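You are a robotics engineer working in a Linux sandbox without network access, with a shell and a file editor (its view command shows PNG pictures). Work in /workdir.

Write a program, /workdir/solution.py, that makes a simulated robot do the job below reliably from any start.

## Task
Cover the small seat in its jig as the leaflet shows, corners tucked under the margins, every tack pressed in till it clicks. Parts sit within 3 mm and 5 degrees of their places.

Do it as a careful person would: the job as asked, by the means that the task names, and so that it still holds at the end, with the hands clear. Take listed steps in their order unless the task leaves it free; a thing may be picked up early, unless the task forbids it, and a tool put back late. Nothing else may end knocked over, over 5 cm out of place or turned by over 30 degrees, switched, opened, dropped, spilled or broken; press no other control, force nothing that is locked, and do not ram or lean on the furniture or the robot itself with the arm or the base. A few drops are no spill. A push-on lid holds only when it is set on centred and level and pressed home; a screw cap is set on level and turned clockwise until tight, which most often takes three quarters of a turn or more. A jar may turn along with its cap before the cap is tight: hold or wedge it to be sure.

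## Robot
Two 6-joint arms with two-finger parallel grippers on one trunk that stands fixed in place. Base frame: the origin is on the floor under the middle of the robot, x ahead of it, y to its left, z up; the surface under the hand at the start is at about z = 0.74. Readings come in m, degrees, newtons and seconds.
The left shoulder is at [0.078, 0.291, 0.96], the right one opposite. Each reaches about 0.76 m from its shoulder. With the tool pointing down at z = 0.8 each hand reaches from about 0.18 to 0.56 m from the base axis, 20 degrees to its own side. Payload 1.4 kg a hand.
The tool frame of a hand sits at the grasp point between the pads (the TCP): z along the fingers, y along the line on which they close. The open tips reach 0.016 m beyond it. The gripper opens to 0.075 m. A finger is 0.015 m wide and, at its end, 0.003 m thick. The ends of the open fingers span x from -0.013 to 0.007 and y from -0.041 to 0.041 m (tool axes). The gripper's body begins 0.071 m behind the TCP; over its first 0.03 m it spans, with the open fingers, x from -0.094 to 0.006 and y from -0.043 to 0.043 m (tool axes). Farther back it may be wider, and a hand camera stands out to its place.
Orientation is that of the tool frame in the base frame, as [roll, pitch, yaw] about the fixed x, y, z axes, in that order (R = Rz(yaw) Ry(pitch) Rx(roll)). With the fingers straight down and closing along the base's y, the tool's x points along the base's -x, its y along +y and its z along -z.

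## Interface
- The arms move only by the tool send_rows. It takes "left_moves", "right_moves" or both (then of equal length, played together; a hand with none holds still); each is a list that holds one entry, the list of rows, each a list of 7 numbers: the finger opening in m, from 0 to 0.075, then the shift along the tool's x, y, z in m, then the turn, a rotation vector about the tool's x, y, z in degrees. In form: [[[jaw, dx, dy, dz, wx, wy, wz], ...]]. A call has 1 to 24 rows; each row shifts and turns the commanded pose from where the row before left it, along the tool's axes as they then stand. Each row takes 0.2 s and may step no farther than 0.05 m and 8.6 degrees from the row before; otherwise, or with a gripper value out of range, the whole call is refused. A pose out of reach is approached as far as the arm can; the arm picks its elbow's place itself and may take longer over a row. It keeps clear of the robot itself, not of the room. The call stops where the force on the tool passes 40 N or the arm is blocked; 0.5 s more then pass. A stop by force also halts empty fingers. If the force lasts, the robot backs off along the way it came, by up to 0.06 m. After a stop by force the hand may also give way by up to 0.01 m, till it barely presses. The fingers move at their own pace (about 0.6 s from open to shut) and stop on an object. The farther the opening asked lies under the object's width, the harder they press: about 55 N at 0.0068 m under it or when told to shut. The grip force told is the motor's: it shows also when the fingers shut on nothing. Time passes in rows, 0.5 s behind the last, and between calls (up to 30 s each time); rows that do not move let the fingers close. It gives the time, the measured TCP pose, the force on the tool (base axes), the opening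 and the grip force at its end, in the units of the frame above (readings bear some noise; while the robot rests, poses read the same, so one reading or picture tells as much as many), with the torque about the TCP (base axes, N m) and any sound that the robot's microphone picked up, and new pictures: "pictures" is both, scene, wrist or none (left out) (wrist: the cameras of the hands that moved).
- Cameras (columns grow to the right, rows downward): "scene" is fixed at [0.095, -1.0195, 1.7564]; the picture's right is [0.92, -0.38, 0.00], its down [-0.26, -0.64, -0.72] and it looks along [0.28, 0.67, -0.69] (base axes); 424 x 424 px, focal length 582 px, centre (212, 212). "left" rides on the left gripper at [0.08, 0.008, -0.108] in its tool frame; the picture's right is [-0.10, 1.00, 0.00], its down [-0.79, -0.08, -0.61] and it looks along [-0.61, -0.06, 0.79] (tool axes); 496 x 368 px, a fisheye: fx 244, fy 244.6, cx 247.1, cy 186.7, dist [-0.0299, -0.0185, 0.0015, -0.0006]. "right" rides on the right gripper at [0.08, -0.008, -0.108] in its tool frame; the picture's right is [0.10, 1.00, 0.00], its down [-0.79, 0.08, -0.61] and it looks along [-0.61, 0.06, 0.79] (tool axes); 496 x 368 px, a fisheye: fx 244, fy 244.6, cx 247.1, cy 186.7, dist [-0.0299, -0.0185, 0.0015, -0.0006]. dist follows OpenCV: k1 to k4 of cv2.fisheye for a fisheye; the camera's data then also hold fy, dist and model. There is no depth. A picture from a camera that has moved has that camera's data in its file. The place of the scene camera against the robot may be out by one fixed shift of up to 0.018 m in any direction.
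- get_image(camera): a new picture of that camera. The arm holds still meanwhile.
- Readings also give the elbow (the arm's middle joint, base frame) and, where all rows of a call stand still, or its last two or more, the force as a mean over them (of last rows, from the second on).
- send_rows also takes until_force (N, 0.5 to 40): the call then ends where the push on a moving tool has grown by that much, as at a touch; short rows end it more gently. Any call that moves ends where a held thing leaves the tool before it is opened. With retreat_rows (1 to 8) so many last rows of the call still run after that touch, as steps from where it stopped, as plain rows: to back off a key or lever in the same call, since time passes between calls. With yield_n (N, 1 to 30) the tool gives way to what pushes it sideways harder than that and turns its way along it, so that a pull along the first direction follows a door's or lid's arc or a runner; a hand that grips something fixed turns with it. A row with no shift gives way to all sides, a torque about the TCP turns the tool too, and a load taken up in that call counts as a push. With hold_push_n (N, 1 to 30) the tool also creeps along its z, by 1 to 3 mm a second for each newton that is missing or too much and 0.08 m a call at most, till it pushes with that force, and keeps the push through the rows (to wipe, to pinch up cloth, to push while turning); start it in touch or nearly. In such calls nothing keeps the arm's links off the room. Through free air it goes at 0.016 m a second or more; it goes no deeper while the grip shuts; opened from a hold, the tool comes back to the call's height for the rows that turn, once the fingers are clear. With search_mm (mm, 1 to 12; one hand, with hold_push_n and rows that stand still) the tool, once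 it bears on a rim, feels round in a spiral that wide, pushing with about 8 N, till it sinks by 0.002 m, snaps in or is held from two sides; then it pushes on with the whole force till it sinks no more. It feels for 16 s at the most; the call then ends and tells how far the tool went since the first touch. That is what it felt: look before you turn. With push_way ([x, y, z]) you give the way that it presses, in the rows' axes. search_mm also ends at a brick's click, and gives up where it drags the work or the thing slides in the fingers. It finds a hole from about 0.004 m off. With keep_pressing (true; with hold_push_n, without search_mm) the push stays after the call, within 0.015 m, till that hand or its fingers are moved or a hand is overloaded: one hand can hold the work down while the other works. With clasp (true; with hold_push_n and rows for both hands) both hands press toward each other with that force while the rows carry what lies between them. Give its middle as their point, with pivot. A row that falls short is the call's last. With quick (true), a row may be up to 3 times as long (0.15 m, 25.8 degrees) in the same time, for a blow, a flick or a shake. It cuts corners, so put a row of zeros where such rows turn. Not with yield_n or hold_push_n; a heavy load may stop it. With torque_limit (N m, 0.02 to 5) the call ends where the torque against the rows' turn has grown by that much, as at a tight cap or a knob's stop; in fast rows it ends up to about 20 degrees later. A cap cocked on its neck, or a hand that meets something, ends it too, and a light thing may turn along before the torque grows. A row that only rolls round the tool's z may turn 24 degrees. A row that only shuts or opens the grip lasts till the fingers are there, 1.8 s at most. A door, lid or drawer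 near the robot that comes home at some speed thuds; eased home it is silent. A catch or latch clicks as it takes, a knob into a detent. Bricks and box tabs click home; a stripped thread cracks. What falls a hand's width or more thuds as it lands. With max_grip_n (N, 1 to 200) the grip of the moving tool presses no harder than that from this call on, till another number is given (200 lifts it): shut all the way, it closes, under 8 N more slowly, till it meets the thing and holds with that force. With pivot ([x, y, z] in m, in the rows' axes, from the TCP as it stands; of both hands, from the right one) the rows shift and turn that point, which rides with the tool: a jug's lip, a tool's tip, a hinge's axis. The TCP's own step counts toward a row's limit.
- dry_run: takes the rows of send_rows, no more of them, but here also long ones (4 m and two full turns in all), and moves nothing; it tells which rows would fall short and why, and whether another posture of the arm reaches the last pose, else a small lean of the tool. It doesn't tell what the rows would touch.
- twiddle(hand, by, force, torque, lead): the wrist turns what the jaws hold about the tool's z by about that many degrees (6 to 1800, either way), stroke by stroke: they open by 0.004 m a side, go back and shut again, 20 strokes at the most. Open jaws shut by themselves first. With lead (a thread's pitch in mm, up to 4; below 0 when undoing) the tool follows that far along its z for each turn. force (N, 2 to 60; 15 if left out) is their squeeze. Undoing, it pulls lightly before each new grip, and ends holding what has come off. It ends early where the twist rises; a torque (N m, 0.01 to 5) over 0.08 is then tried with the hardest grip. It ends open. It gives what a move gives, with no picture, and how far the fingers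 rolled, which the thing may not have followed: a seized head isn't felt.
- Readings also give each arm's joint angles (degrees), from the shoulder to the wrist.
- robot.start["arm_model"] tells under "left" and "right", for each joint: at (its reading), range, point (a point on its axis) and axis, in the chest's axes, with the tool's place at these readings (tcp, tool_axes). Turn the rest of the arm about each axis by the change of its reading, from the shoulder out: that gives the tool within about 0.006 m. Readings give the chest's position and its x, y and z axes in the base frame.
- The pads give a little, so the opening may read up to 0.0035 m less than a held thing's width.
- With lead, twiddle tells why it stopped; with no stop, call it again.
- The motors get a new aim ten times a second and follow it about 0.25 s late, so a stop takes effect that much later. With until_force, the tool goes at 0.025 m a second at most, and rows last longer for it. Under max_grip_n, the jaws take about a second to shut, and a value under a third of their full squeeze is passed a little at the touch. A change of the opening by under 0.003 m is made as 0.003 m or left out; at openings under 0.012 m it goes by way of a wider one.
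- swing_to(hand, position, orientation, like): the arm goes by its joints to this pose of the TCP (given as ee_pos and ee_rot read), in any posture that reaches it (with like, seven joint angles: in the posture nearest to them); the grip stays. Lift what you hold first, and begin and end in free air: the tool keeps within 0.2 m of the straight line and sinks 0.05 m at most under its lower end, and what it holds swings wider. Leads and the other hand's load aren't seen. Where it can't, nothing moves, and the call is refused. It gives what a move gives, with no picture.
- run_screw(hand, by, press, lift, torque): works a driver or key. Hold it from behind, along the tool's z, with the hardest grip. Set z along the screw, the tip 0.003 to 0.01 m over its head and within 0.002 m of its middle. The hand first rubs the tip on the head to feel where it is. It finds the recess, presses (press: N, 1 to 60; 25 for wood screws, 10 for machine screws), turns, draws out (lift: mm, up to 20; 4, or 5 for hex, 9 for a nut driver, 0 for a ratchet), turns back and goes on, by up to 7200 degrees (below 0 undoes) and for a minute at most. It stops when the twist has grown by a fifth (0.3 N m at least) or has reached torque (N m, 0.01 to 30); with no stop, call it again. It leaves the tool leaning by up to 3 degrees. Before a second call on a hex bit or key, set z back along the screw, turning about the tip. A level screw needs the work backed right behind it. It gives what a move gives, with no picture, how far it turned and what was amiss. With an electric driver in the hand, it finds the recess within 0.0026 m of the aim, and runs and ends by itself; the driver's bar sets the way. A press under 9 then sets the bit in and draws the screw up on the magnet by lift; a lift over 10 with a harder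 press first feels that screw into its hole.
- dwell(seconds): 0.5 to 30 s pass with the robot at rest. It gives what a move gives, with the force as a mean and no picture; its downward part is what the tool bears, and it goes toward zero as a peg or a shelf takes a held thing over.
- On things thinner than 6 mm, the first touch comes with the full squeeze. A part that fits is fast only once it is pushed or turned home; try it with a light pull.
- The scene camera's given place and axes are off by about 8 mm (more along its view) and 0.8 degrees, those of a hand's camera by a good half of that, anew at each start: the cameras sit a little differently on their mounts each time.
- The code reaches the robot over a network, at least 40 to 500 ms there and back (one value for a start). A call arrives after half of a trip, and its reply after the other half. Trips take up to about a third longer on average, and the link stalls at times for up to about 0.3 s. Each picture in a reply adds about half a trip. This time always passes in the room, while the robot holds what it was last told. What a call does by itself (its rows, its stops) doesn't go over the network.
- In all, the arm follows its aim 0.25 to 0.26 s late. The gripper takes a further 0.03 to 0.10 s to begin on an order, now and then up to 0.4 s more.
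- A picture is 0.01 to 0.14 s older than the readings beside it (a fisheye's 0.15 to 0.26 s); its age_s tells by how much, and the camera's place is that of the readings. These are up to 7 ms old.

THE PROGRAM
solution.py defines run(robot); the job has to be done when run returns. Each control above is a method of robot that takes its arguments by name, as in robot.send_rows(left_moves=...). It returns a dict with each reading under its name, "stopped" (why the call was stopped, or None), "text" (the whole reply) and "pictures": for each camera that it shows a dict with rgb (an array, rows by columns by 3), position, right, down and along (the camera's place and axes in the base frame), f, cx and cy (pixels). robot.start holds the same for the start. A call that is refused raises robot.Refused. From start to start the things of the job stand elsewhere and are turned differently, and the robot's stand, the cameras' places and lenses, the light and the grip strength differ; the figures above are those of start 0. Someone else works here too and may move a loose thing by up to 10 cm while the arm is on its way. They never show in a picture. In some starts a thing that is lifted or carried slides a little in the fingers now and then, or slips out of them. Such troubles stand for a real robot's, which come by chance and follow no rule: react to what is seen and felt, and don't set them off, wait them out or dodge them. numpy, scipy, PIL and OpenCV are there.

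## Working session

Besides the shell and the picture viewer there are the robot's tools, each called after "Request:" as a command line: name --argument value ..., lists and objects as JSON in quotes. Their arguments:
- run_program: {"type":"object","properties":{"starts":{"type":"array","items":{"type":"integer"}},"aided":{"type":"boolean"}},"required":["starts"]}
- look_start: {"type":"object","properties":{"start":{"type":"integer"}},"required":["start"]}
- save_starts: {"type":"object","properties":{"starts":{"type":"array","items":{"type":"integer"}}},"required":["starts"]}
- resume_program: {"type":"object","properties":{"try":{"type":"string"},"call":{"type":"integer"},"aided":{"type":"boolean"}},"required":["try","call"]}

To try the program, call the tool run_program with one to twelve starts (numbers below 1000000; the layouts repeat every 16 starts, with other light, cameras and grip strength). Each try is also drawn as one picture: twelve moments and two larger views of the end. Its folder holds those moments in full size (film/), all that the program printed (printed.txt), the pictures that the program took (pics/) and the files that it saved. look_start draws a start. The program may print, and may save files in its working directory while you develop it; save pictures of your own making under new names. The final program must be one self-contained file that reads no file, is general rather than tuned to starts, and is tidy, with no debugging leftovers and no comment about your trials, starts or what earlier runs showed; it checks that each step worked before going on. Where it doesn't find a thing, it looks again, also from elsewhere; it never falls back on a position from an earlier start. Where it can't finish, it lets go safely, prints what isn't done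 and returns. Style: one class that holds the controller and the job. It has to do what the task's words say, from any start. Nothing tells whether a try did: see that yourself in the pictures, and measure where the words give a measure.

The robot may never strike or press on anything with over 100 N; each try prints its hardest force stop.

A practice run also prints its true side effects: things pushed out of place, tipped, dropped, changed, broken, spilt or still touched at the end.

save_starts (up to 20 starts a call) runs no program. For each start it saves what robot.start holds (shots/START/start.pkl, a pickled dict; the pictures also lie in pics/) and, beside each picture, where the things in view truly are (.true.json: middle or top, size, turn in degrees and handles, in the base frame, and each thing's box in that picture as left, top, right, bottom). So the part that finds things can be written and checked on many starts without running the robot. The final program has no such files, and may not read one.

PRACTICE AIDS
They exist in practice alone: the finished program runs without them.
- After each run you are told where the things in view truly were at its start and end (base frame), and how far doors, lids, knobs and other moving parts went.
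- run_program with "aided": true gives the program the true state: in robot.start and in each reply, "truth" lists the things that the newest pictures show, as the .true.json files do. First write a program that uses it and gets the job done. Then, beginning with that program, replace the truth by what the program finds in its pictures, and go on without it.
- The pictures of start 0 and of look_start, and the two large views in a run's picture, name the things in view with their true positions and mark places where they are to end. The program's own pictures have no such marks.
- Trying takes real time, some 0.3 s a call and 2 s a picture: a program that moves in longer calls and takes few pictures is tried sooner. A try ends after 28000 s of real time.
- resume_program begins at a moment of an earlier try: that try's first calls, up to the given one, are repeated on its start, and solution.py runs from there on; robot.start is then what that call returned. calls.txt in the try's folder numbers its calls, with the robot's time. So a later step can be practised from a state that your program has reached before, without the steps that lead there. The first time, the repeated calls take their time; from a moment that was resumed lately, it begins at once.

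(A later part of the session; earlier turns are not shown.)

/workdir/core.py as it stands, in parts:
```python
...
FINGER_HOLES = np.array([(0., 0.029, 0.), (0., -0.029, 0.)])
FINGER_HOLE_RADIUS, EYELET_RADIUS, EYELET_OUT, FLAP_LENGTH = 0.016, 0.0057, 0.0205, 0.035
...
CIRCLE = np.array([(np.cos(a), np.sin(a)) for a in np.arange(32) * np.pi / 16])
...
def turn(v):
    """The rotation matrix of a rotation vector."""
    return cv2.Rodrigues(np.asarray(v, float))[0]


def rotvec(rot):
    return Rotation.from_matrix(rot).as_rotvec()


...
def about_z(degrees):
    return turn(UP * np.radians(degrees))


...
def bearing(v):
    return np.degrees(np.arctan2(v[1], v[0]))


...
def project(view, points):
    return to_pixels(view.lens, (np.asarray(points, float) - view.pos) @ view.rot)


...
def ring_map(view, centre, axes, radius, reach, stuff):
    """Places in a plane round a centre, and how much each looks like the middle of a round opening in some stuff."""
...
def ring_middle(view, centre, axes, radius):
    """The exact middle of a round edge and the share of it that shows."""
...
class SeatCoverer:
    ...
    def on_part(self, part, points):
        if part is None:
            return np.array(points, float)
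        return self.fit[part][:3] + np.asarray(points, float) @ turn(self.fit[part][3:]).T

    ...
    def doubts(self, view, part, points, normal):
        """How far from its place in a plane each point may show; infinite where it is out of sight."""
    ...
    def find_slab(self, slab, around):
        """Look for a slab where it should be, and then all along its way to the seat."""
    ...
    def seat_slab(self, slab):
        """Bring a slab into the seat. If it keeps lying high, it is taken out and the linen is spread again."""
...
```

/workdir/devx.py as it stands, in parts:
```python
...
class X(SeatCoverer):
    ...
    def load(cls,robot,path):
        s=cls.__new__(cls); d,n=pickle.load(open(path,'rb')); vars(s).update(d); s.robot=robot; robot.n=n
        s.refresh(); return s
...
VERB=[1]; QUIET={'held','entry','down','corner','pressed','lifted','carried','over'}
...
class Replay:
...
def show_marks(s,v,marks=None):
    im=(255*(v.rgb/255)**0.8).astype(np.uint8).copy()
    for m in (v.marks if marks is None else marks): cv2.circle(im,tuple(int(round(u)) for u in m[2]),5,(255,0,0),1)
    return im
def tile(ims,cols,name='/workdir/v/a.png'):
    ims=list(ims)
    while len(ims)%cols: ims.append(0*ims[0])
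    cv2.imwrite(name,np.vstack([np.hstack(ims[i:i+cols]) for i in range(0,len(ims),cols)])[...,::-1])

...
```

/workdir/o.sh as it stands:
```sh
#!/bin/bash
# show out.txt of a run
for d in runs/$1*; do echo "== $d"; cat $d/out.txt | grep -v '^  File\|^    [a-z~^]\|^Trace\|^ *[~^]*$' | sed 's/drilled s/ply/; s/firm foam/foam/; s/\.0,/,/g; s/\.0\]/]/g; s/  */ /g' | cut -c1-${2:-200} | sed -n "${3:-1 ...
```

```bash
cd /workdir && sed -n 1440,1891p core.py
```

```text
    def lies_flat(self, view, flap):
        """Whether a margin's eyelets show flat on the ply, or a corner's linen covers it."""
        if len(flap.eyelets):
            return sum(mark[0] == flap.part for mark in view.marks) >= 2
        pixels = project(view, [flap.pivot + inward * flap.inward + along * flap.axis
                                for inward in (0.018, 0.022, 0.026) for along in (-0.003, 0, 0.003)])
        shares = looks_like('linen', sample(view.rgb, pixels)) * sample(view.free, pixels)
        self.note(self.active, 'corner', flap.name, shares.mean())
        return shares.mean() > 0.7

    def fold_flaps(self, flaps):
        for _ in range(4):
            for flap in flaps:
                try:
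                    self.fold(flap)
                except Trouble as trouble:
                    print(f'{trouble}; trying again')
                    self.let_go(self.active, 0.)
                    self.set_flap(flap, 91.3, 1.5)
                flap.tries += 1
            self.loosen()
            for place in [np.array([0.01, 0, RIM])] + [flap.pivot + 0.02 * flap.inward for flap in flaps]:
                view = self.look_at(place) if flaps else None
                flaps = [flap for flap in flaps if view is None or not self.lies_flat(view, flap)]
            if not flaps:
                return
            for flap in flaps:
                self.set_flap(flap, 0, 45)
                flap.part = None
        raise Trouble(f'the {flaps[0].name} doesn\'t stay down')

    # ---------------------------------------------------------------- tacks

    def grasps(self, tack):
        """Ways to take a tack, each with its merit: across the head, by the pin or end to end."""
        if abs(tack.axis[2]) > 0.85:
            yaws = range(-165, 181, 15)
            ways = list(product(['head'], yaws, [0], [(0.028, 0, 0), (0.022, 0, 0), (0.028, -0.004, 0)]))
            ways += product(['pin'] if tack.axis[2] > 0 else [], yaws, [0.0135], [(0.018, 0, 0)])
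        else:
            yaws = bearing(tack.axis) + np.array([0, 180])
            jaws = [(0.028, 0, 0)] + [(0.022, 0, aside) for aside in (0, 0.002, -0.002, 0.0035, -0.0035, 0.005, -0.005)]
            ways = list(product(['head'], yaws, (0, 0.003, -0.003), jaws))
            ways += product(['pin'], yaws, (0.012, 0.015, 0.018), [(0.014, 0, 0), (0.009, 0, 0)])
            ways += product(['ends'], yaws + 90, [0.007], [(0.032, ahead, 0) for ahead in (0, 0.003, -0.003)])
        for kind, yaw, along, (jaw, ahead, aside) in ways:
            point = tack.head + along * tack.axis + about_z(yaw) @ [ahead, aside, 0]
            depth = min(0.0045 if kind == 'pin' else 0.006, point[2] - tack.ground - 0.0012)
            for pitch in PITCHES:
                rot = attitude(yaw, pitch)
                pos = point - rot @ [-0.002 + 0.005 * np.sin(np.radians(pitch)), 0, 0.013]
                pos[2] = point[2] - depth + finger_extent(rot, -UP)
                gap = self.clearance(pos, rot, jaw, tack.ground, tack)
                if gap > -0.001 - 0.0004 * min(tack.tries, 3):
                    merit = (1000 * min(gap, 0.0035) - {'head': 0, 'pin': 1.2, 'ends': 1.5}[kind] - abs(pitch - 5) / 60
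                             - 150 * (abs(along) * (kind == 'head') + abs(ahead)) - 50 * abs(aside) + 20 * jaw)
                    yield Bag(kind=kind, pos=pos, rot=rot, jaw=jaw, yaw=yaw, pitch=pitch, merit=merit, gap=gap)

    def steep_grasp(self, arm, tack):
        """A grasp from which the hand can go on to hold the tack pin down over the seat, or None."""
        if tack.axis[2] < -0.9:
            grasps = [grasp for grasp in self.grasps(tack) if grasp.pitch > 45]
            grasps.sort(key=lambda grasp: abs(wrap(grasp.yaw - self.radial(arm, tack.head))) / 60 - grasp.merit)
            return next((grasp for grasp in grasps if self.reaches(arm, grasp.pos, grasp.rot)), None)
        if abs(tack.axis[2]) > 0.1 or tack.ground > 0:
            return None
        rot = attitude(bearing(-tack.axis), -STEEP)
        pos = tack.head + tack.axis * (0.0055 - finger_extent(rot, tack.axis))
        pos[2] = tack.ground + 0.0015 + finger_extent(rot, -UP)
        if self.clearance(pos, rot, 0.027, tack.ground) > 0.002 and self.reaches(arm, pos, rot):
            return Bag(kind='head', pos=pos, rot=rot, jaw=0.027)
        return None

    def lay_bys(self, arm, start):
        """Free places on the mat, the handiest first, where a tack would lie right for an arm's steep grasp.

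        With no arm named, the tack may lie any way.
        """
        spots = [np.array([x, y, HEAD_RADIUS]) for x in (-0.16, -0.18, -0.09) for y in np.arange(-0.42, 0.43, 0.03)]
        spots.sort(key=lambda spot: np.linalg.norm(spot) + 0.5 * np.linalg.norm(spot - start) + 0.1 * (spot[0] < -0.17))
        for head in spots:
            near = min([np.linalg.norm(tack.head - head) for tack in self.tacks], default=1)
            if near < 0.04 or box_gaps(head[None], self.obstacles()[2:]).min() < 0.022:
                continue
            yaws = np.arange(-133, 134, 7) if arm else np.array([90, -90, 45, -45, 135, -135])
            if arm:
                suits = [all(self.steep_grasp(arm, Bag(head=head + [shift, 0, 0], axis=tack_axis(yaw, 0), ground=0.))
                             for shift in (0.005, -0.005)) for yaw in yaws]
                leeway = distance_transform_cdt(np.r_[False, suits, False])[1:-1]
                yaws = [yaws[k] for k in np.argsort(-leeway) if leeway[k] > 1][:4]
            for yaw in yaws:
                yield Bag(head=head, axis=tack_axis(yaw, 0), ground=0., tries=0)

    def lay_pose(self, arm, held, place, margin=0.0025):
        """The tool's pose that lays a held tack on its side at a place, or None."""
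        for pitch in lay_pitches(held):
            rot = attitude(bearing(place.axis) - bearing(attitude(0, pitch) @ held.axis), pitch)
            pos = place.head - rot @ held.head
            pos[2] = 0.001 + max(tack_extent(rot @ held.axis, -UP) - (rot @ held.head)[2], finger_extent(rot, -UP))
            if self.clearance(pos, rot, 0.034, 0.) > margin and self.reaches(arm, pos, rot):
                return pos, rot
        return None

    def note_tacks(self, view, place):
        """Renew the list of loose tacks by a picture; it is trusted most round the place that it is aimed at."""
        taken = [self.hole_place(index) for index, state in enumerate(self.holes) if state != 'empty']
        taken += list(self.on_part(self.ply.part, FINGER_HOLES))
        seen = [self.fit_tack(view, pixel) for pixel in self.spot_tacks(view)]
        seen = [tack for tack in seen if tack.score > 0.6 and tack.head[0] < MAT_BACK
                and np.linalg.norm((taken - tack.head)[:, :2], axis=1).min() > 0.018]
        for tack in seen:
            tack.tries = max([old.tries for old in self.tacks + self.phantoms
                              if np.linalg.norm(old.head - tack.head) < 0.018], default=2 * (tack.ground == RIM))
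        unseen = [old for old in self.tacks if all(np.linalg.norm(old.head - tack.head) > 0.018 for tack in seen)]
        self.tacks = seen
        for old in unseen:
            if np.linalg.norm((old.head - place)[:2]) > 0.05 or self.patch(view, old.head).seen < 0.8:
                self.tacks.append(old)
            else:
                old.tries += 1
                self.phantoms.append(old)

    def view_ground(self, place, distance, turned=0):
        """Look down on a place for tacks; returns the picture, or None if neither arm gets there."""
        arms = self.nearest_arms(place + [0, 0.06 if self.active.side == 'left' else -0.06, 0])
        for arm in arms:
            pose = self.vantage(arm, place, distance, turned)
            if pose is not None:
                self.use(arm)
                self.travel(arm, *pose, jaw=0.06)
                view = self.look(arm)
                self.note_tacks(view, place)
                return view
        return None

    def seek_tacks(self, times):
        """Look over the front of the table; from the second time on farther afield and from other sides."""
        for side in (-1, 1) if self.active.side == 'right' else (1, -1):
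            for x, y in TACK_GROUNDS if times else TACK_GROUNDS[:3]:
                if side * y > TABLE_END:
                    self.view_ground(np.array([x, side * y, 0.]), 0.23, side * (0, 0, 45, -45)[times % 4])

    def inspect(self, tack):
        """Look closely at a tack; from further sides unless it is plain how it lies."""
        last = None
        for turned in np.roll([0, 60, -60], -int(tack.tries > 1) * int(tack.tries)):
            place = tack.head
            view = self.view_ground(place, 0.17, turned)
            if view is None:
                continue
            tack = min(self.tacks, key=lambda other: np.linalg.norm(other.head - place), default=None)
            if tack is None or np.linalg.norm(tack.head - place) > 0.03:
                raise Trouble('a tack isn\'t where it was')
            self.note(self.active, 'inspect', tack, round(tack.score, 2), round(bearing(tack.axis)))
            plain = tack.score > 0.9 and abs(tack.axis[2]) < 0.1 and unit(view.pos - tack.head)[2] > 0.9
            if plain or last is not None and last.axis @ tack.axis > 0.98:
                return tack
            last = tack
        raise Trouble('it isn\'t clear how a tack lies')

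    def take_tack(self, arm, tack, grasp):
        """Take a tack and note its pose in the tool's axes."""
        self.use(arm)
        over = grasp.pos + (0.032 if tack.axis[2] > 0.5 else 0.026) * UP
        self.travel(arm, over, grasp.rot, jaw=grasp.jaw)
        self.close_in(arm, over, grasp.rot, within=0.003)
        view = self.look(arm)
        hidden = self.patch(view, tack.head).seen < 0.45
        again = tack if hidden else self.fit_tack(view, project(view, tack.head), like=tack)
        if again.score < 0.45 or np.linalg.norm(again.head - tack.head) > (0.009 if again.score > 0.8 else 0.006):
            raise Trouble('a tack has moved')
        self.note(arm, 'again', again, grasp.kind, round(again.score, 2), np.round((again.head - tack.head) * 1000, 1))
        pos = grasp.pos + again.head - tack.head
        self.settle(arm, pos + (0.018 if tack.axis[2] > 0.5 else 0.012) * UP, grasp.rot, rows=2)
        self.steer(arm, pos, grasp.rot, rows=5)
        self.grip(arm, 0., 25)
        if abs(arm.width - GRIP_WIDTHS[grasp.kind]) > 0.0017:
            raise Trouble('the fingers don\'t get hold of a tack')
        self.tacks = [other for other in self.tacks if other is not tack]
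        arm.held = held = self.in_hand(Bag(head=again.head, axis=tack.axis), *self.tool(arm))
        held.width, held.tries, held.mishaps = arm.width, tack.tries, 0
        if grasp.kind != 'ends':
            held.head[1], held.axis = 0, unit(held.axis * [1, 0, 1])
        self.nudge(arm, 0.025 * UP)
        self.note(arm, 'lifted', held, np.round(held.head * 1000, 1))
        self.check_hold(arm, 'tack', held.width - 0.002)

    @staticmethod
    def in_hand(tack, pos, rot):
        return Bag(head=rot.T @ (tack.head - pos), axis=rot.T @ tack.axis)

    def lay_down(self, arm, places):
        """Lay the held tack down at the first of some places that suits the way it is held; returns that place."""
        for place in chain(islice(places, 40), self.lay_bys(None, self.tool(arm)[0])):
            pose = self.lay_pose(arm, arm.held, place, 0.0015)
            if pose is not None:
                break
        else:
            raise Trouble('there is no room to lay a tack down')
        self.travel(arm, pose[0] + 0.02 * UP, pose[1])
        self.check_hold(arm, 'tack', arm.held.width - 0.002)
        self.steer(arm, *pose, rows=4)
        place.tries, arm.held = arm.held.tries, None
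        self.tacks.append(place)
        self.let_go(arm, arm.width + 0.012)
        return place

    def plan_shift(self, tack):
        """The arm and the grasp that take a tack, and lay-bys for it: if it can be, those of an arm with eyelets to fill."""
        pin_down = Bag(head=np.array([0., 0., 0.009]), axis=attitude(0, 90 - STEEP).T @ -UP)
        arms = self.nearest_arms(tack.head)
        grasps = {(grasp.kind, grasp.yaw, grasp.pitch): grasp
                  for grasp in sorted(self.grasps(tack), key=lambda grasp: grasp.merit)
                  if lay_pitches(self.in_hand(tack, grasp.pos, grasp.rot))}
        ways = sorted(product(grasps.values(), arms), key=lambda way: (way[1] is not arms[0]) - way[0].merit)
        ways = list(islice(((grasp, arm) for grasp, arm in ways if self.reaches(arm, grasp.pos, grasp.rot, 0.032)
                            and self.clearance(grasp.pos + 0.026 * UP, grasp.rot, grasp.jaw) > 0.003), 24))
        ways = ways[min(max(tack.tries - 2, 0), len(ways) // 2):]
        users = [arm for arm in arms if self.choose_hole(arm, pin_down) is not None]
        everyone, self.tacks = self.tacks, [other for other in self.tacks if other is not tack]
        try:
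            for user in users + [None]:
                places = self.lay_bys(user, tack.head)
                for grasp, arm in ways:
                    places, trials = tee(places)
                    held = self.in_hand(tack, grasp.pos, grasp.rot)
                    if any(self.lay_pose(arm, held, place) for place in islice(trials, 40)):
                        self.note(arm, 'shift', grasp.kind, round(grasp.yaw), grasp.pitch, round(grasp.merit, 1), user and user.side)
                        return arm, grasp, places
        finally:
            self.tacks = everyone
        raise Trouble('neither hand can get at a tack')

    def hole_place(self, index):
        """The mouth of an eyelet, as far over toward the hole beneath as is of use."""
        hole = self.on_part(self.ply.part, PLY_HOLES[index])
        eyelets = np.vstack([self.on_part(flap.part, flap.eyelets) for flap in self.margins])
        eyelet = eyelets[np.linalg.norm(eyelets - hole, axis=1).argmin()]
        return np.r_[(0.6 * hole + 0.4 * eyelet)[:2], RIM + 0.001]

    def insert_pose(self, arm, held, index):
        """The tool's pose that has a held tack's point at the mouth of an eyelet, or None."""
        hole, pitch = self.hole_place(index), min(np.degrees(np.arctan2(held.axis[0], held.axis[2])), 53)
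        for turned in (0, 15, -15, 30, -30, 45, -45):
            rot = attitude(self.radial(arm, hole) + turned, pitch)
            pos = hole - rot @ (held.head + PIN_END * held.axis)
            if (self.clearance(pos - 0.009 * UP, rot, 0.027, RIM) > 0.003 and self.stretch(arm, pos, rot) < 0.503
                    and self.reaches(arm, pos - 0.01 * UP, rot, 0.06)):
                return pos, rot
        return None

    def choose_hole(self, arm, held):
        """The empty eyelet that an arm should fill next: its own side and the back come first."""
        side = 1 if arm.side == 'left' else -1
        order = np.argsort(-PLY_HOLES @ [0.7, side, 0] + 0.3 * self.misses)
        return next((int(i) for i in order if self.holes[i] == 'empty' and self.insert_pose(arm, held, i)), None)

    def insert_tack(self, arm, index):
        """Stand the held tack in an eyelet, feeling round for the opening."""
        held = arm.held
        pos, rot = self.insert_pose(arm, held, index) or (None, None)
        self.goal(arm, pos, rot)
        self.travel(arm, pos + 0.05 * UP, rot)
        self.look(arm)
        self.note(arm, 'carried', held, index)
        mouth = self.hole_place(index) - rot @ (held.head + PIN_END * held.axis)
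        ahead = unit(rot[:, 2] * [1, 1, 0])
        for along, aside in FEELERS:
            self.check_hold(arm, 'tack', held.width - 0.002)
            pos = mouth + along * ahead + aside * np.cross(UP, ahead)
            self.settle(arm, pos + 0.004 * UP, rot, rows=2 if along or aside else 5)
            self.note(arm, 'over', held, np.round(self.hole_place(index) * 1000, 1))
            self.steer(arm, pos - 0.005 * UP, rot, rows=4)
            if self.tool(arm)[0][2] > pos[2] - 0.003:
                self.ease(arm, np.zeros(3), np.zeros(3), rows=10, swirl=0.002)
            if self.tool(arm)[0][2] < pos[2] - 0.003:
                self.ease(arm, -0.006 * UP, np.zeros(3), rows=6, swirl=0.001)
            self.note(arm, 'tried', held, round((pos[2] - self.tool(arm)[0][2]) * 1000, 1))
            if self.tool(arm)[0][2] < pos[2] - 0.007 or arm.width < held.width - 0.002:
                arm.held = None
                if self.holes[index] == 'empty':
                    self.holes[index] = 'standing'
                self.let_go(arm, 0.026, 0.025)
                return
        self.misses[index] += 1
        raise Trouble('a tack doesn\'t go into its eyelet')

    def stand_tack(self, tack):
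        """Bring a loose tack into an empty eyelet, by way of a lay-by if it lies awkwardly."""
        for _ in range(3):
            tack = self.inspect(tack)
            for arm in self.nearest_arms(tack.head):
                grasp = self.steep_grasp(arm, tack)
                index = grasp and self.choose_hole(arm, self.in_hand(tack, grasp.pos, grasp.rot))
                if index is not None:
                    self.take_tack(arm, tack, grasp)
                    self.insert_tack(arm, index)
                    return
            arm, grasp, places = self.plan_shift(tack)
            self.take_tack(arm, tack, grasp)
            tack = self.lay_down(arm, places)
        raise Trouble('a tack doesn\'t come to lie right')

    def press_plan(self, index):
        """The arm and the steepest pose that has the ends of its shut fingers on a tack's head."""
        top = np.r_[self.hole_place(index)[:2], TACK_TOP]
        ways = product(self.arms.values(), (5, 15, 22, 28, 33, 38, 43, 48, 53), (0, 20, -20))
        for arm, pitch, turned in sorted(ways, key=lambda way: way[1] + 12 * (way[0] is not self.active)):
            rot = attitude(self.radial(arm, top) + turned, pitch)
            points = SHUT_FINGERS @ rot.T
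            pos = top - points[points[:, 2] < points[:, 2].min() + 0.0003].mean(0)
            if (self.stretch(arm, pos, rot) < 0.495 and self.reaches(arm, pos - 0.01 * UP, rot, 0.045)
                    and self.clearance(pos + 0.006 * UP, rot, 0.) > 0.004 and self.clearance(pos, rot, None) > 0.006):
                self.note(arm, 'press', index, arm.side, pitch, turned)
                return arm, pos, rot
        raise Trouble('neither hand can press a tack')

    def shows_head(self, view, index):
        """Whether a picture shows a tack's head on an eyelet; None where it can't tell."""
        head = np.r_[self.hole_place(index)[:2], TACK_TOP - HEAD_HALF]
        patch = self.patch(view, head)
        if patch.seen < 0.6 or patch.distance > 0.27 or patch.ray[2] > -0.5:
            return None
        score = tack_match(patch, head[None], -UP[None])[0]
        self.note(self.active, 'standing', index, round(score, 2))
        return score > 0

    def miss_tack(self, index):
        """Note that an eyelet has lost its tack, which may lie close by."""
        self.holes[index] = 'empty'
        self.misses[index] += 1
        self.tacks.append(Bag(head=self.hole_place(index) + HEAD_RADIUS * UP, axis=UP, ground=RIM, score=0, tries=0))

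    def press_tack(self, index):
        """Press a standing tack till it clicks.

        The foam gives under a slow push, so the push is a brisk one. Leaning fingers tend to skid ahead, so they aim at
        the near side of the head and draw back a little.
        """
        arm, pos, rot = self.press_plan(index)
        self.use(arm)
        lean = rot[:, 2] * [1, 1, 0]
        for gap, further in RUN_UPS:
            self.travel(arm, pos + 0.025 * UP, rot, jaw=0.)
            if self.shows_head(self.look(arm), index) == False:
                self.miss_tack(index)
                raise Trouble('a tack doesn\'t stand in its eyelet')
            if self.holes[index] == 'home':
                return
            self.settle(arm, pos + gap * UP - 0.0105 * lean + further * unit(lean), rot, within=0.0012)
            start, axes = arm.aim
            rows = self.rows_to(arm, start - (0.06 + gap) * (UP + 0.4 * self.heading @ lean), axes, 0.15)
            self.send(arm, rows + self.rows_to(arm, start + 0.01 * UP, axes, 0.15), quick=True)
            self.note(arm, 'jab', gap)
            self.loosen()
            if self.reply['stopped']:
                self.let_go(arm, 0., 0.02)
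        if self.holes[index] != 'home':
            self.misses[index] += 1
            raise Trouble('a tack doesn\'t click')

    def recover(self):
        """After a mishap: lay down a tack that is still held, or note about where it fell, and draw the hand up."""
        arm = self.active
        held = arm.held
        if held is not None and arm.width > 0.0012:
            held.mishaps += 1
            if held.mishaps < 4:
                self.draw_up(arm, 0.025)
                self.lay_down(arm, self.lay_bys(arm, self.tool(arm)[0]))
                return
            self.nudge(arm, -self.tool(arm)[0][2] * UP, until_force=10)
        if held is not None:
            below = np.r_[self.tool(arm)[0][:2], 0]
            below[2] = self.ground_under(below) + HEAD_RADIUS
            self.tacks.append(Bag(head=below, axis=UP, ground=0., score=0, tries=0))
        arm.held = None
        self.let_go(arm, min(arm.width + 0.01, 0.075) if arm.jaw < arm.width - 0.002 else arm.jaw, 0.025)

    def check_tacks(self):
        """Look over the seat for a head on every eyelet."""
        unchecked = list(range(len(self.holes)))
        for index in range(len(self.holes)):
            view = self.look_at(self.hole_place(index) * [0.5, 0.5, 1]) if index in unchecked else None
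            for other in list(unchecked) if view else ():
                shows = self.shows_head(view, other)
                if shows is not None:
                    unchecked.remove(other)
                    if not shows:
                        self.miss_tack(other)
        return all(state == 'home' for state in self.holes)

    def set_tacks(self):
        searches = 0
        for _ in range(90):
            tacks = [tack for tack in self.tacks if tack.tries <= 2 * searches]
            standing = [index for index, state in enumerate(self.holes) if state == 'standing' and self.misses[index] < 4]
            try:
                if self.active.held is not None:
                    self.recover()
                elif standing:
                    self.press_tack(standing[0])
                elif 'empty' not in self.holes:
                    if self.check_tacks():
                        return
                    if 'empty' not in self.holes:
                        break
                elif tacks:
                    side = 1 if self.active.side == 'left' else -1
                    tack = min(tacks, key=lambda tack: tack.tries + abs(tack.head[1]) + 0.8 * (side * tack.head[1] < -0.05))
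                    tack.tries += 1
                    self.stand_tack(tack)
                elif searches < 6:
                    searches += 1
                    self.seek_tacks(searches - 1)
                else:
                    break
            except Trouble as trouble:
                print(f'{trouble}; going on')
                self.attempt(self.recover)
        raise Trouble(f'only {self.holes.count("home")} of the {len(self.holes)} tacks have clicked')

    @staticmethod
    def attempt(step, *arguments):
        try:
            step(*arguments)
        except Trouble as trouble:
            print(trouble)

    # ---------------------------------------------------------------- the job

    def prepare(self):
        self.find_jig()
        self.survey()
        for slab in (self.foam, self.ply):
            self.seat_slab(slab)
        self.fold_flaps(self.corners)
        self.ply.covered = True
        self.fold_flaps(self.margins)

    def run(self):
        try:
            self.prepare()
            self.set_tacks()
            print('The seat is covered, and all ten tacks have clicked.')
        except Trouble as trouble:
            print(f'Not done: {trouble}.')
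            if self.active is not None:
                self.attempt(self.recover)
        if self.active is not None:
            self.attempt(self.park, self.active)
```

```bash
cd /workdir && cat > t43.py <<'EOF'
from devx import *
import glob
for f in sorted(glob.glob('v/slabs_*.pkl')):
    for d in pickle.load(open(f,'rb')):
        fit=d['fit']; R=turn(fit[3:]); c=fit[:3]-R[:,2]*d['slab'].thickness/2
        print(d['run'],d['n'],d['slab'].name,'true',np.round(d['c']*1000),d['yaw'],d['tilt'],'| err',np.round((c-d['c'])*1000,1),'rv',np.degrees(fit[3:]).round(1), 'cam',np.round(d['view'].pos*1000))
EOF
python t43.py; ./o.sh 045 170 1,70
```

```text
043_start2 10 ply true [  25. -305.   13.] -90.0 0 | err [-4.2  4.8 -0.5] rv [ 0.   0.  -0.7] cam [-140. -309.  230.]
043_start2 29 foam true [ 25. 305.  23.] -90.0 0 | err [ 0.8  5.3 -0. ] rv [ 0.   0.  -0.2] cam [-142.  309.  233.]
043_start2 56 foam true [ 17. 259.  52.] -90.0 15 | err [-0.1  0.3  1.4] rv [-16.   -0.2  -1.3] cam [-97. 230. 207.]
043_start2 60 foam true [ 17. 259.  52.] -90.0 15 | err [-0.6  0.3  0.6] rv [-16.   -0.1  -1. ] cam [-95. 275. 240.]
043_start2 63 foam true [ 17. 259.  52.] -90.0 15 | err [0.2 1.8 1.1] rv [-16.   -0.2  -1.1] cam [-94. 276. 240.]
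043_start2 66 foam true [ 17. 259.  52.] -90.0 15 | err [0.3 1.1 0.8] rv [-16.   -0.1  -1. ] cam [-94. 276. 240.]
043_start2 69 foam true [ 17. 259.  52.] -90.0 15 | err [-0.2  0.8  0.7] rv [-16.   -0.1  -1. ] cam [-94. 277. 239.]
043_start2 72 foam true [ 17. 259.  52.] -90.0 15 | err [0.1 1.  0.7] rv [-16.   -0.2  -1.1] cam [-94. 277. 239.]
043_start2 75 foam true [ 17. 259.  52.] -90.0 15 | err [0.3 1.5 0.7] rv [-16.   -0.1  -0.9] cam [-94. 278. 239.]
043_start5 9 ply true [  25. -305.   13.] -90.0 0 | err [-0.9 -0.8 -0.5] rv [ 0.   0.  -0.2] cam [-141. -310.  235.]
043_start5 28 foam true [ 25. 305.  23.] -90.0 0 | err [-0.7  1.8 -0. ] rv [ 0.   0.  -0.1] cam [-142.  308.  234.]
043_start5 67 foam true [-1.  1. 19.] -90.0 0 | err [ 1.  -1.  -0.7] rv [0.  0.  0.1] cam [-140.  -84.  198.]
043_start5 80 ply true [  12. -303.   13.] -90.0 0 | err [ 0.  -0.5 -0.5] rv [0.  0.  0.2] cam [ -97. -298.  215.]
043_start5 102 ply true [-2.  2. 38.] -90.0 0 | err [ 0.4 -1.3  0.6] rv [ 0.   0.  -0.1] cam [-139.  -77.  206.]
043_start7 9 ply true [  25. -305.   13.] -90.0 0 | err [-1.8 -3.3 -0.5] rv [0.  0.  0.2] cam [-141. -309.  231.]
043_start7 28 foam true [ 25. 305.  23.] -90.0 0 | err [-7.7  6.2 -0. ] rv [ 0.   0.  -0.7] cam [-139.  306.  233.]
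043_start7 54 foam true [ 22. 306.  23.] -90.0 0 | err [ 0.9  0.3 -0. ] rv [ 0.   0.  -0.2] cam [-53. 321. 217.]
043_start7 76 foam true [ 1.  1. 19.] -90.0 0 | err [ 1.6  0.2 -0. ] rv [0.  0.  0.4] cam [-75. -41. 220.]
043_start7 97 ply true [-2.  1. 38.] -90.0 0 | err [ 0.1  0.2 -0.3] rv [0.  0.  0.1] cam [-78. -39. 228.]
044_start2 10 ply true [  25. -305.   13.] -90.0 0 | err [-4.5  4.4 -0.5] rv [ 0.   0.  -0.5] cam [-141. -308.  230.]
044_start2 29 foam true [ 25. 305.  23.] -90.0 0 | err [ 0.7  5.3 -0. ] rv [ 0.   0.  -0.3] cam [-141.  309.  233.]
044_start2 70 foam true [-2.  0. 41.] -90.0 14 | err [ 0.9 -0.5 -0.7] rv [ 0.  14.   0.1] cam [-128.  -68.  193.]
044_start2 81 foam true [-1.  1. 19.] -90.0 0 | err [-0.6  0.2 -0.5] rv [0.  0.  0.1] cam [-118.  -65.  211.]
044_start2 92 ply true [  18. -304.   13.] -90.0 0 | err [-0.1 -0.3 -0.5] rv [0.  0.  0.2] cam [ -79. -295.  206.]
044_start2 113 ply true [-1.  2. 38.] -90.0 0 | err [-0.1 -0.8  0.3] rv [ 0.   0.  -0.1] cam [-126.  -64.  198.]
044_start4 9 ply true [  25. -305.   13.] -90.0 0 | err [12.5  9.  -0.5] rv [ 0.   0.  -0.9] cam [-140. -309.  234.]
044_start4 28 foam true [ 25. 305.  23.] -90.0 0 | err [ 7.6 -1.3 -0. ] rv [0.  0.  0.9] cam [-138.  310.  233.]
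044_start4 64 foam true [  7. 270.  23.] -90.0 0 | err [ 0.2  0.8 -0.9] rv [ 0.  0. -0.] cam [-94. 317. 202.]
044_start4 81 foam true [ 10. 264.  23.] -87.0 0 | err [ 0.7  1.5 -0.8] rv [0.  0.  3.6] cam [-110.  314.  202.]
044_start4 105 foam true [ 3.  1. 43.] -90.0 12 | err [-0.5  2.1 -0.2] rv [16.  -0.4  3.1] cam [-104.  -28.  211.]
044_start4 125 foam true [ 1.  3. 43.] -91.0 12 | err [-0.2  1.7  0.2] rv [16.  -0.2  1.6] cam [-109.  -27.  212.]
044_start4 146 foam true [ 2.  3. 43.] -91.0 12 | err [-0.6  1.  -0.1] rv [16.  -0.3  2. ] cam [-108.  -28.  211.]
044_start4 169 foam true [ 2.  4. 43.] -91.0 12 | err [-0.6  1.2  0.1] rv [16.  -0.3  2. ] cam [-108.  -28.  212.]
044_start4 190 foam true [ 2.  2. 43.] -91.0 12 | err [-0.8  0.8  0.1] rv [16.  -0.3  2.2] cam [-109.  -29.  213.]
045_start4 106 foam true [ 3.  1. 43.] -90.0 12 | err [-0.4  1.9  0.1] rv [16.  -0.4  3. ] cam [-104.  -28.  213.]
045_start4 128 foam true [ 1.  4. 43.] -91.0 12 | err [-0.4  1.3  0.1] rv [16.  -0.3  1.9] cam [-109.  -27.  211.]
045_start4 150 foam true [ 2.  1. 43.] -91.0 12 | err [-0.4  1.2  0. ] rv [16.  -0.4  2.6] cam [-108.  -29.  212.]
045_start4 156 foam true [ 2.  1. 43.] -91.0 12 | err [ 0.3  0.3 -1. ] rv [ 8.   0.2 -2.7] cam [-103.  -31.  236.]
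045_start4 162 foam true [ 2.  1. 43.] -91.0 12 | err [ 0.4 -0.4 -0.7] rv [ 8.   0.2 -2.6] cam [-102.  -30.  236.]
045_start4 168 foam true [ 2.  1. 43.] -91.0 12 | err [ 0.6  0.1 -1.1] rv [ 8.   0.2 -2.8] cam [-103.  -30.  235.]
045_start4 174 foam true [ 2.  1. 43.] -91.0 12 | err [0.  1.5 0.7] rv [16.  -0.3  2.1] cam [-102.  -30.  236.]
045_start4 190 foam true [ 2.  4. 43.] -90.0 12 | err [ 0.3  1.8 -0. ] rv [16.  -0.4  3.2] cam [-110.  -30.  213.]
045_start4 196 foam true [ 2.  4. 43.] -90.0 12 | err [-0.3  1.2  1. ] rv [16.  -0.4  2.7] cam [-102.  -30.  236.]
045_start4 202 foam true [ 2.  4. 43.] -90.0 12 | err [-0.2  1.2  0.7] rv [16.  -0.4  2.7] cam [-104.  -30.  237.]
045_start4 208 foam true [ 2.  4. 43.] -90.0 12 | err [-0.5  2.2  0.8] rv [16.  -0.4  2.8] cam [-103.  -29.  236.]
045_start4 214 foam true [ 2.  4. 43.] -90.0 12 | err [-0.1  0.7  1. ] rv [16.  -0.4  2.7] cam [-103.  -29.  237.]
045_start4 229 foam true [ 1.  3. 57.] -89.0 17 | err [-1.3 -1.   2.3] rv [  0.7 -14.   -5.6] cam [-110.  -27.  212.]
045_start4 238 foam true [ 1.  3. 57.] -89.0 17 | err [-0.3 -2.4  1.1] rv [  0.5 -14.   -4.3] cam [-109.  -28.  252.]
== runs/045_start4
#106 r found [ 0.0023 -0.0026 0.0578 0.2793 -0.0074 0.0525] t 258 p [ -3 4 125] w 0.0751
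 truth [('foam', [3, 1, 43], -90, 12), ('ply', [25, -305, 13], -90, 0)] {'front margin': -36.1, 'left margin': 93.0}
#106 r plan right [25. 0.] 0.016 [0. 0. 0.004] t 258 p [ -3 4 125] w 0.0751
 !123 thud None []
#128 r found [ 0.0013 0.0011 0.058 0.28 -0.0044 0.0292] t 305 p [ -6 7 124] w 0.0751
 truth [('foam', [1, 4, 43], -91, 12), ('ply', [25, -305, 13], -90, 0)] {'left margin': 93, 'front margin': -60.0}
#128 r plan right [25. 0.] 0.016 [0. 0. 0.004] t 305 p [ -6 7 124] w 0.0751
#150 r found [ 0.0019 -0.0021 0.0578 0.2795 -0.0062 0.0433] t 353 p [ -6 5 124] w 0.0751
 truth [('foam', [2, 1, 43], -91, 12), ('ply', [25, -305, 13], -90, 0)] {'front margin': -60, 'left margin': 93.0}
#150 r plan right [33. 5.0293] 0.002 [0.025 0.305 0.008] t 353 p [ -6 5 124] w 0.0751
the foam isn't where it was; looking again
#156 r found [ 0.0025 -0.0013 0.0572 0.1396 0.0033 -0.0463] t 366 p [ 0 2 148] w 0.0748
 truth [('foam', [2, 1, 43], -91, 12), ('ply', [25, -305, 13], -90, 0)] {'front margin': -60, 'left margin': 93, 'back margin': -60.0}
#156 r plan right [33. 5.0293] 0.002 [0.025 0.305 0.008] t 366 p [ 0 2 148] w 0.0748
the foam isn't where it was; looking again
#162 r found [ 0.0026 -0.0013 0.0572 0.1397 0.0032 -0.0467] t 378 p [ 0 3 148] w 0.0751
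 truth [('foam', [2, 1, 43], -91, 12), ('ply', [25, -305, 13], -90, 0)] {'left margin': 93, 'front margin': -60, 'back margin': -60.0}
#162 r plan right [33. 5.0293] 0.002 [0.025 0.305 0.008] t 378 p [ 0 3 148] w 0.0751
the foam isn't where it was; looking again
#168 r found [ 0.0026 -0.001 0.0569 0.1395 0.0033 -0.0475] t 390 p [ -1 4 148] w 0.0751
 truth [('foam', [2, 1, 43], -91, 12), ('ply', [25, -305, 13], -90, 0)] {'left margin': 93, 'front margin': -60, 'back margin': -60.0}
#168 r plan right [33. 5.0293] 0.002 [0.025 0.305 0.008] t 390 p [ -1 4 148] w 0.0751
the foam isn't where it was; looking again
#174 r found [ 0.0017 -0.002 0.0582 0.2793 -0.005 0.0348] t 403 p [ -1 3 148] w 0.0751
 truth [('foam', [2, 1, 43], -91, 12), ('ply', [25, -305, 13], -90, 0)] {'front margin': -60, 'left margin': 93, 'back margin': -60.0}
#174 r plan right [33. 5.0293] 0.002 [0.025 0.305 0.008] t 403 p [ -1 3 148] w 0.0751
the foam hangs askew; looking again
#190 r found [ 0.0025 0.0013 0.0575 0.2796 -0.0076 0.0534] t 438 p [ -8 4 125] w 0.0748
 truth [('foam', [2, 4, 43], -90, 12), ('ply', [25, -305, 13], -90, 0)] {'front margin': -60, 'left margin': 93.0}
#190 r plan right [33. 5.0293] 0.002 [0.025 0.305 0.008] t 438 p [ -8 4 125] w 0.0748
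the foam isn't where it was; looking again
#196 r found [ 0.002 0.001 0.0584 0.2795 -0.0064 0.0447] t 450 p [ 0 4 148] w 0.0751
 truth [('foam', [2, 4, 43], -90, 12), ('ply', [25, -305, 13], -90, 0)] {'left margin': 93, 'front margin': -60, 'back margin': -60.0}
#196 r plan right [33. 5.0293] 0.002 [0.025 0.305 0.008] t 450 p [ 0 4 148] w 0.0751
the foam isn't where it was; looking again
#202 r found [ 0.0021 0.0012 0.0582 0.2796 -0.0064 0.0448] t 463 p [ -2 5 149] w 0.0748
 truth [('foam', [2, 4, 43], -90, 12), ('ply', [25, -305, 13], -90, 0)] {'left margin': 93, 'front margin': -60, 'back margin': -60.0}
#202 r plan right [33. 5.0293] 0.002 [0.025 0.305 0.008] t 463 p [ -2 5 149] w 0.0748
the foam isn't where it was; looking again
#208 r found [ 0.002 0.0009 0.0584 0.2797 -0.0065 0.045 ] t 476 p [ -1 5 148] w 0.0748
 truth [('foam', [2, 4, 43], -90, 12), ('ply', [25, -305, 13], -90, 0)] {'left margin': 93, 'front margin': -60, 'back margin': -60.0}
#208 r plan right [33. 5.0293] 0.002 [0.025 0.305 0.008] t 476 p [ -1 5 148] w 0.0748
the foam isn't where it was; looking again
#214 r found [ 0.002 0.0011 0.0583 0.2794 -0.0064 0.0449] t 488 p [ -2 6 149] w 0.0748
 truth [('foam', [2, 4, 43], -90, 12), ('ply', [25, -305, 13], -90, 0)] {'left margin': 93, 'front margin': -60, 'back margin': -60.0}
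#214 r plan right [33. 5.0293] 0.002 [0.025 0.305 0.008] t 488 p [ -2 6 149] w 0.0748
the foam hangs askew; looking again
#229 r found [-0.0039 0.002 0.0739 0.012 -0.2442 -0.0975] t 522 p [ -9 8 124] w 0.0748
 truth [('foam', [1, 3, 57], -89, 17), ('ply', [25, -305, 13], -90, 0)] {'front margin': -60, 'left margin': 93.0}
#230 l plan left [31. -5.1405] 0.002 [0.025 0.305 0.008] t 527 p [-223 702 250] w 0.0748
the foam isn't where it was; looking again
#238 r found [-0.0025 0.0018 0.0729 0.0091 -0.2442 -0.0743] t 551 p [ -7 8 163] w 0.0748
 truth [('foam', [1, 3, 57], -89, 17), ('ply', [25, -305, 13], -90, 0)] {'front margin': -60, 'left margin': 93, 'back margin': -60.0}
#239 l plan left [33. -5.0293] 0.002 [0.025 0.305 0.008] t 557 p [-225 705 249] w 0.0541
the foam isn't where it was; looking again
Not done: the foam doesn't sit in the middle of the seat.
['empty', 'empty', 'empty', 'empty', 'empty', 'empty', 'empty', 'empty', 'empty', 'empty'] cpu 12 t 575.6
CHECKPOINT end 246
```

```bash
cd /workdir && cat > t44.py <<'EOF'
import os,sys
run='045_start4'; os.environ['CORE']=f'/workdir/runs/{run}'
from devx import *
import devx,core,copy
core.print=lambda *a:None; devx.say=lambda *a:None; VERB[0]=0
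r=Replay(run); ims=[]
class Y(X):
    def ring_marks(s, view, part, points, axes, radius, stuff):
        if stuff=='foam' and r.n>150:
            ax = axes @ turn(s.fit[part][3:]).T
            o=[]
            for point, reach, grain in zip(points, *s.doubts(view, part, points, np.cross(*ax))):
                if reach<1:
                    places, scores = ring_map(view, s.on_part(part, point), ax, radius, min(reach, 0.018), stuff)
                    middle, share = ring_middle(view, places[scores.argmax()], ax, radius)
                    o.append((round(reach,4),round(grain,4),round(scores.max(),2),round(share,2),np.round((middle-s.on_part(part,point))*1000)))
                else: o.append('inf')
            print(r.n,np.round(view.pos*1000),o)
            if r.n in (153,154,233,234): ims.append(cv2.resize(show_marks(s,view,[(0,0,project(view,s.on_part(part,p))) for p in points])[100:300,120:380],None,fx=2.5,fy=2.5))
        return X.ring_marks(s, view, part, points, axes, radius, stuff)
try:
    s=Y.load(r,open(f'/workdir/runs/{run}/base.txt').read().strip()); s.foam.part=None; s.find_slab(s.foam,np.array([0,0,0.04])); s.seat_slab(s.foam)
except (StopIteration,Trouble): pass
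tile(ims[:2],2)
EOF
python t44.py | cut -c1-190 | head -30
```

```text
152 [-130.  -35.  160.] [(np.float64(0.0065), np.float64(0.0011), np.float32(1.0), np.float64(0.6), array([-1., -1., -0.])), (np.float64(0.0062), np.float64(0.0011), np.float32(1.0), np.floa
156 [-103.  -31.  236.] [(np.float64(0.0727), np.float64(0.001), np.float32(1.0), np.float64(0.76), array([-0.,  0.,  0.])), (np.float64(0.0725), np.float64(0.001), np.float32(1.0), np.float
158 [-132.  -14.  164.] [(np.float64(0.0073), np.float64(0.0012), np.float32(1.0), np.float64(0.53), array([1., 0., 0.])), (np.float64(0.0074), np.float64(0.0011), np.float32(1.0), np.float6
162 [-102.  -30.  236.] [(np.float64(0.0726), np.float64(0.001), np.float32(1.0), np.float64(0.78), array([0., 0., 0.])), (np.float64(0.0725), np.float64(0.001), np.float32(1.0), np.float64(
164 [-131.  -15.  165.] [(np.float64(0.0072), np.float64(0.0012), np.float32(1.0), np.float64(0.58), array([1., 0., 0.])), (np.float64(0.0073), np.float64(0.0011), np.float32(1.0), np.float6
168 [-103.  -30.  235.] [(np.float64(0.0728), np.float64(0.001), np.float32(1.0), np.float64(0.79), array([-0., -0., -0.])), (np.float64(0.0726), np.float64(0.001), np.float32(1.0), np.float
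170 [-131.  -15.  165.] [(np.float64(0.0072), np.float64(0.0012), np.float32(1.0), np.float64(0.53), array([2., 0., 0.])), (np.float64(0.0073), np.float64(0.0011), np.float32(1.0), np.float6
174 [-102.  -30.  236.] [(np.float64(0.0715), np.float64(0.001), np.float32(1.0), np.float64(0.84), array([0., 0., 0.])), (np.float64(0.0746), np.float64(0.001), np.float32(1.0), np.float64(
176 [-131.  -33.  161.] [(np.float64(0.0073), np.float64(0.0011), np.float32(1.0), np.float64(0.65), array([-2., -2., -0.])), (np.float64(0.0065), np.float64(0.0012), np.float32(1.0), np.flo
190 [-110.  -30.  213.] [(np.float64(0.075), np.float64(0.001), np.float32(1.0), np.float64(0.83), array([0., 0., 0.])), (np.float64(0.0777), np.float64(0.001), np.float32(1.0), np.float64(0
192 [-130.  -33.  159.] [(np.float64(0.0064), np.float64(0.0011), np.float32(1.0), np.float64(0.61), array([-1., -0., -0.])), (np.float64(0.0061), np.float64(0.0012), np.float32(1.0), np.flo
196 [-102.  -30.  236.] [(np.float64(0.0713), np.float64(0.001), np.float32(1.0), np.float64(0.85), array([ 0., -0., -0.])), (np.float64(0.0743), np.float64(0.001), np.float32(1.0), np.float
198 [-131.  -31.  161.] [(np.float64(0.0072), np.float64(0.0011), np.float32(1.0), np.float64(0.64), array([-1., -0., -0.])), (np.float64(0.0065), np.float64(0.0011), np.float32(1.0), np.flo
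202 [-104.  -30.  237.] [(np.float64(0.0715), np.float64(0.001), np.float32(1.0), np.float64(0.83), array([0., 0., 0.])), (np.float64(0.0745), np.float64(0.0011), np.float32(1.0), np.float64
204 [-131.  -31.  161.] [(np.float64(0.0073), np.float64(0.0011), np.float32(1.0), np.float64(0.64), array([-2., -0., -0.])), (np.float64(0.0066), np.float64(0.0012), np.float32(1.0), np.flo
208 [-103.  -29.  236.] [(np.float64(0.0714), np.float64(0.001), np.float32(1.0), np.float64(0.86), array([0., 0., 0.])), (np.float64(0.0744), np.float64(0.001), np.float32(1.0), np.float64(
210 [-132.  -32.  160.] [(np.float64(0.0072), np.float64(0.0011), np.float32(1.0), np.float64(0.63), array([-2., -1., -0.])), (np.float64(0.0065), np.float64(0.0012), np.float32(1.0), np.flo
214 [-103.  -29.  237.] [(np.float64(0.0714), np.float64(0.001), np.float32(1.0), np.float64(0.83), array([0., 0., 0.])), (np.float64(0.0746), np.float64(0.001), np.float32(1.0), np.float64(
216 [-130.  -31.  160.] [(np.float64(0.0072), np.float64(0.0011), np.float32(1.0), np.float64(0.65), array([-1., -1., -0.])), (np.float64(0.0064), np.float64(0.0011), np.float32(1.0), np.flo
229 [-110.  -27.  212.] [(np.float64(0.0708), np.float64(0.0009), np.float32(0.98), np.float64(0.51), array([ 0., -0.,  0.])), (np.float64(0.0666), np.float64(0.0008), np.float32(1.0), np.fl
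233 [-159.   27.  149.] [(np.float64(0.0973), np.float64(0.0011), np.float32(0.99), np.float64(0.25), array([ 5., -2.,  1.])), (np.float64(0.0996), np.float64(0.0012), np.float32(0.94), np.f
238 [-109.  -28.  252.] [(np.float64(0.0673), np.float64(0.001), np.float32(1.0), np.float64(0.59), array([-0., -0., -0.])), (np.float64(0.0649), np.float64(0.0009), np.float32(1.0), np.floa
242 [-158.   23.  141.] [(np.float64(0.0614), np.float64(0.0012), np.float32(0.97), np.float64(0.26), array([6., 1., 1.])), (np.float64(0.0625), np.float64(0.0012), np.float32(0.95), np.floa
```

View /workdir/v/a.png

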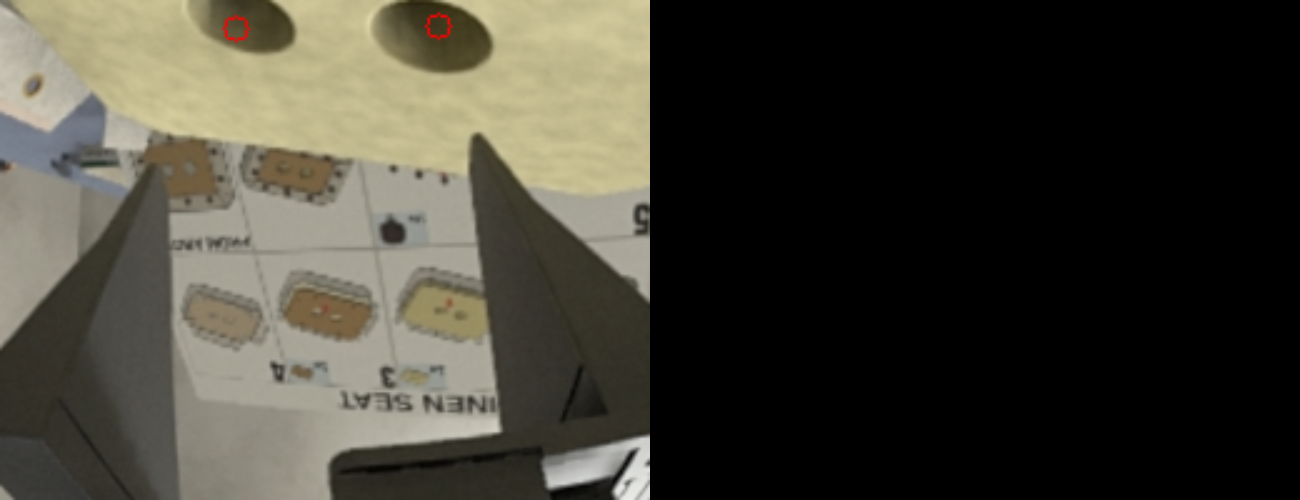

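```bash
cd /workdir && cat > t45.py <<'EOF'
from devx import *
import glob,time
def holes_fit(view, rough, lean):
    tilt = turn(np.radians([*lean, 0]))
    rays, middle = rough - view.pos, rough.mean(0) - view.pos
    ends, shares = zip(*(ring_middle(view, view.pos + ray * (middle @ tilt[:, 2]) / (ray @ tilt[:, 2]),
                                     tilt.T[:2], FINGER_HOLE_RADIUS) for ray in rays))
    scale = 0.058 / (np.linalg.norm(ends[0] - ends[1]) + 1e-6)
    return Bag(score=np.mean(shares) - abs(scale - 1) - 0.003 * np.linalg.norm(lean), lean=np.array(lean,float), tilt=tilt, ends=view.pos + scale * (ends - view.pos),share=np.mean(shares))
for f in sorted(glob.glob('v/slabs_*.pkl')):
    for d in pickle.load(open(f,'rb')):
        if d['n']<40 or (d['run']=='043_start2' and d['n']>60) or (d['run']=='045_start4' and d['n'] in(128,162,168,196,202,208)) or (d['run']=='044_start4' and d['n']>125): continue
        fit=d['fit']; R=turn(fit[3:]); v=d['view']
        rough=fit[:3]+FINGER_HOLES@R.T
        t0=time.time()
        best=holes_fit(v,rough,np.degrees(fit[3:5]).round())
        for step in (4,4,2,2,1,1):
            best=max([best]+[holes_fit(v,best.ends,best.lean+step*w) for w in CIRCLE[::4]],key=lambda b:b.score)
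        way=best.tilt.T@(best.ends[0]-best.ends[1]); R=best.tilt@about_z(bearing(way)%180-90)
        c=best.ends.mean(0)-R[:,2]*d['slab'].thickness/2
        print(d['run'],d['n'],d['slab'].name,'true',np.round(d['c']*1000),d['yaw']+90,d['tilt'],'| err',np.round((c-d['c'])*1000,1),'rv',np.degrees(rotvec(R)).round(1),round(best.share,2),round(time.time()-t0,2))
EOF
python t45.py
```

```text
043_start2 56 foam true [ 17. 259.  52.] 0.0 15 | err [ 2.   1.1 -1.1] rv [-14.    0.1   0.5] 0.88 0.07
043_start2 60 foam true [ 17. 259.  52.] 0.0 15 | err [ 0.1  0.5 -0.7] rv [-14.    0.    0.3] 0.93 0.06
043_start5 67 foam true [-1.  1. 19.] 0.0 0 | err [ 1.  -0.9 -0.8] rv [0.  0.  0.1] 0.9 0.06
043_start5 80 ply true [  12. -303.   13.] 0.0 0 | err [ 0.2 -0.5 -0.8] rv [0.  0.  0.2] 0.95 0.06
043_start5 102 ply true [-2.  2. 38.] 0.0 0 | err [ 0.4 -1.3  0.6] rv [ 0.   0.  -0.1] 0.94 0.06
043_start7 54 foam true [ 22. 306.  23.] 0.0 0 | err [ 1.2  0.2 -0.9] rv [ 0.   0.  -0.2] 0.93 0.06
043_start7 76 foam true [ 1.  1. 19.] 0.0 0 | err [ 1.6  0.2 -0. ] rv [0.  0.  0.4] 0.93 0.06
043_start7 97 ply true [-2.  1. 38.] 0.0 0 | err [ 0.2  0.2 -0.4] rv [0.  0.  0.2] 0.91 0.06
044_start2 70 foam true [-2.  0. 41.] 0.0 14 | err [ 0.9 -0.5 -0.8] rv [ 0.  14.   0.1] 0.87 0.06
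044_start2 81 foam true [-1.  1. 19.] 0.0 0 | err [-0.6  0.2 -0.6] rv [0.  0.  0.1] 0.9 0.06
044_start2 92 ply true [  18. -304.   13.] 0.0 0 | err [-0.1 -0.3 -0.3] rv [ 0.7 -1.3  0.5] 0.93 0.06
044_start2 113 ply true [-1.  2. 38.] 0.0 0 | err [-0.1 -0.8  0.3] rv [ 0.   0.  -0.1] 0.93 0.06
044_start4 64 foam true [  7. 270.  23.] 0.0 0 | err [-0.3  1.2 -0.2] rv [ 1.  -0.   0.6] 0.9 0.06
044_start4 81 foam true [ 10. 264.  23.] 3.0 0 | err [-0.4  2.2  0.7] rv [1.4 0.4 4.6] 0.9 0.06
044_start4 105 foam true [ 3.  1. 43.] 0.0 12 | err [ 0.2  1.8 -1.2] rv [13.  -0.1  1. ] 0.93 0.06
044_start4 125 foam true [ 1.  3. 43.] -1.0 12 | err [ 0.3  1.4 -0.6] rv [13.   0.1 -0.5] 0.92 0.06
045_start4 106 foam true [ 3.  1. 43.] 0.0 12 | err [ 0.2  1.7 -0.9] rv [13.  -0.1  1. ] 0.92 0.06
045_start4 150 foam true [ 2.  1. 43.] -1.0 12 | err [ 0.2  0.9 -0.8] rv [13.  -0.   0.4] 0.91 0.06
045_start4 156 foam true [ 2.  1. 43.] -1.0 12 | err [ 0.2  1.1 -0.8] rv [13.  -0.   0.2] 0.93 0.06
045_start4 174 foam true [ 2.  1. 43.] -1.0 12 | err [ 0.6  1.2 -0.5] rv [13.  -0.   0.2] 0.92 0.06
045_start4 190 foam true [ 2.  4. 43.] 0.0 12 | err [ 0.9  1.5 -0.7] rv [12.7 -0.8  0.7] 0.92 0.06
045_start4 214 foam true [ 2.  4. 43.] 0.0 12 | err [ 0.5  0.4 -0.2] rv [13.  -0.1  0.9] 0.91 0.06
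045_start4 229 foam true [ 1.  3. 57.] 1.0 17 | err [ 1.5  1.5 -1.3] rv [ 11.  -14.    0.1] 0.88 0.06
045_start4 238 foam true [ 1.  3. 57.] 1.0 17 | err [ 0.5 -0.3 -0.7] rv [ 11.1 -12.9   0.2] 0.87 0.06
```

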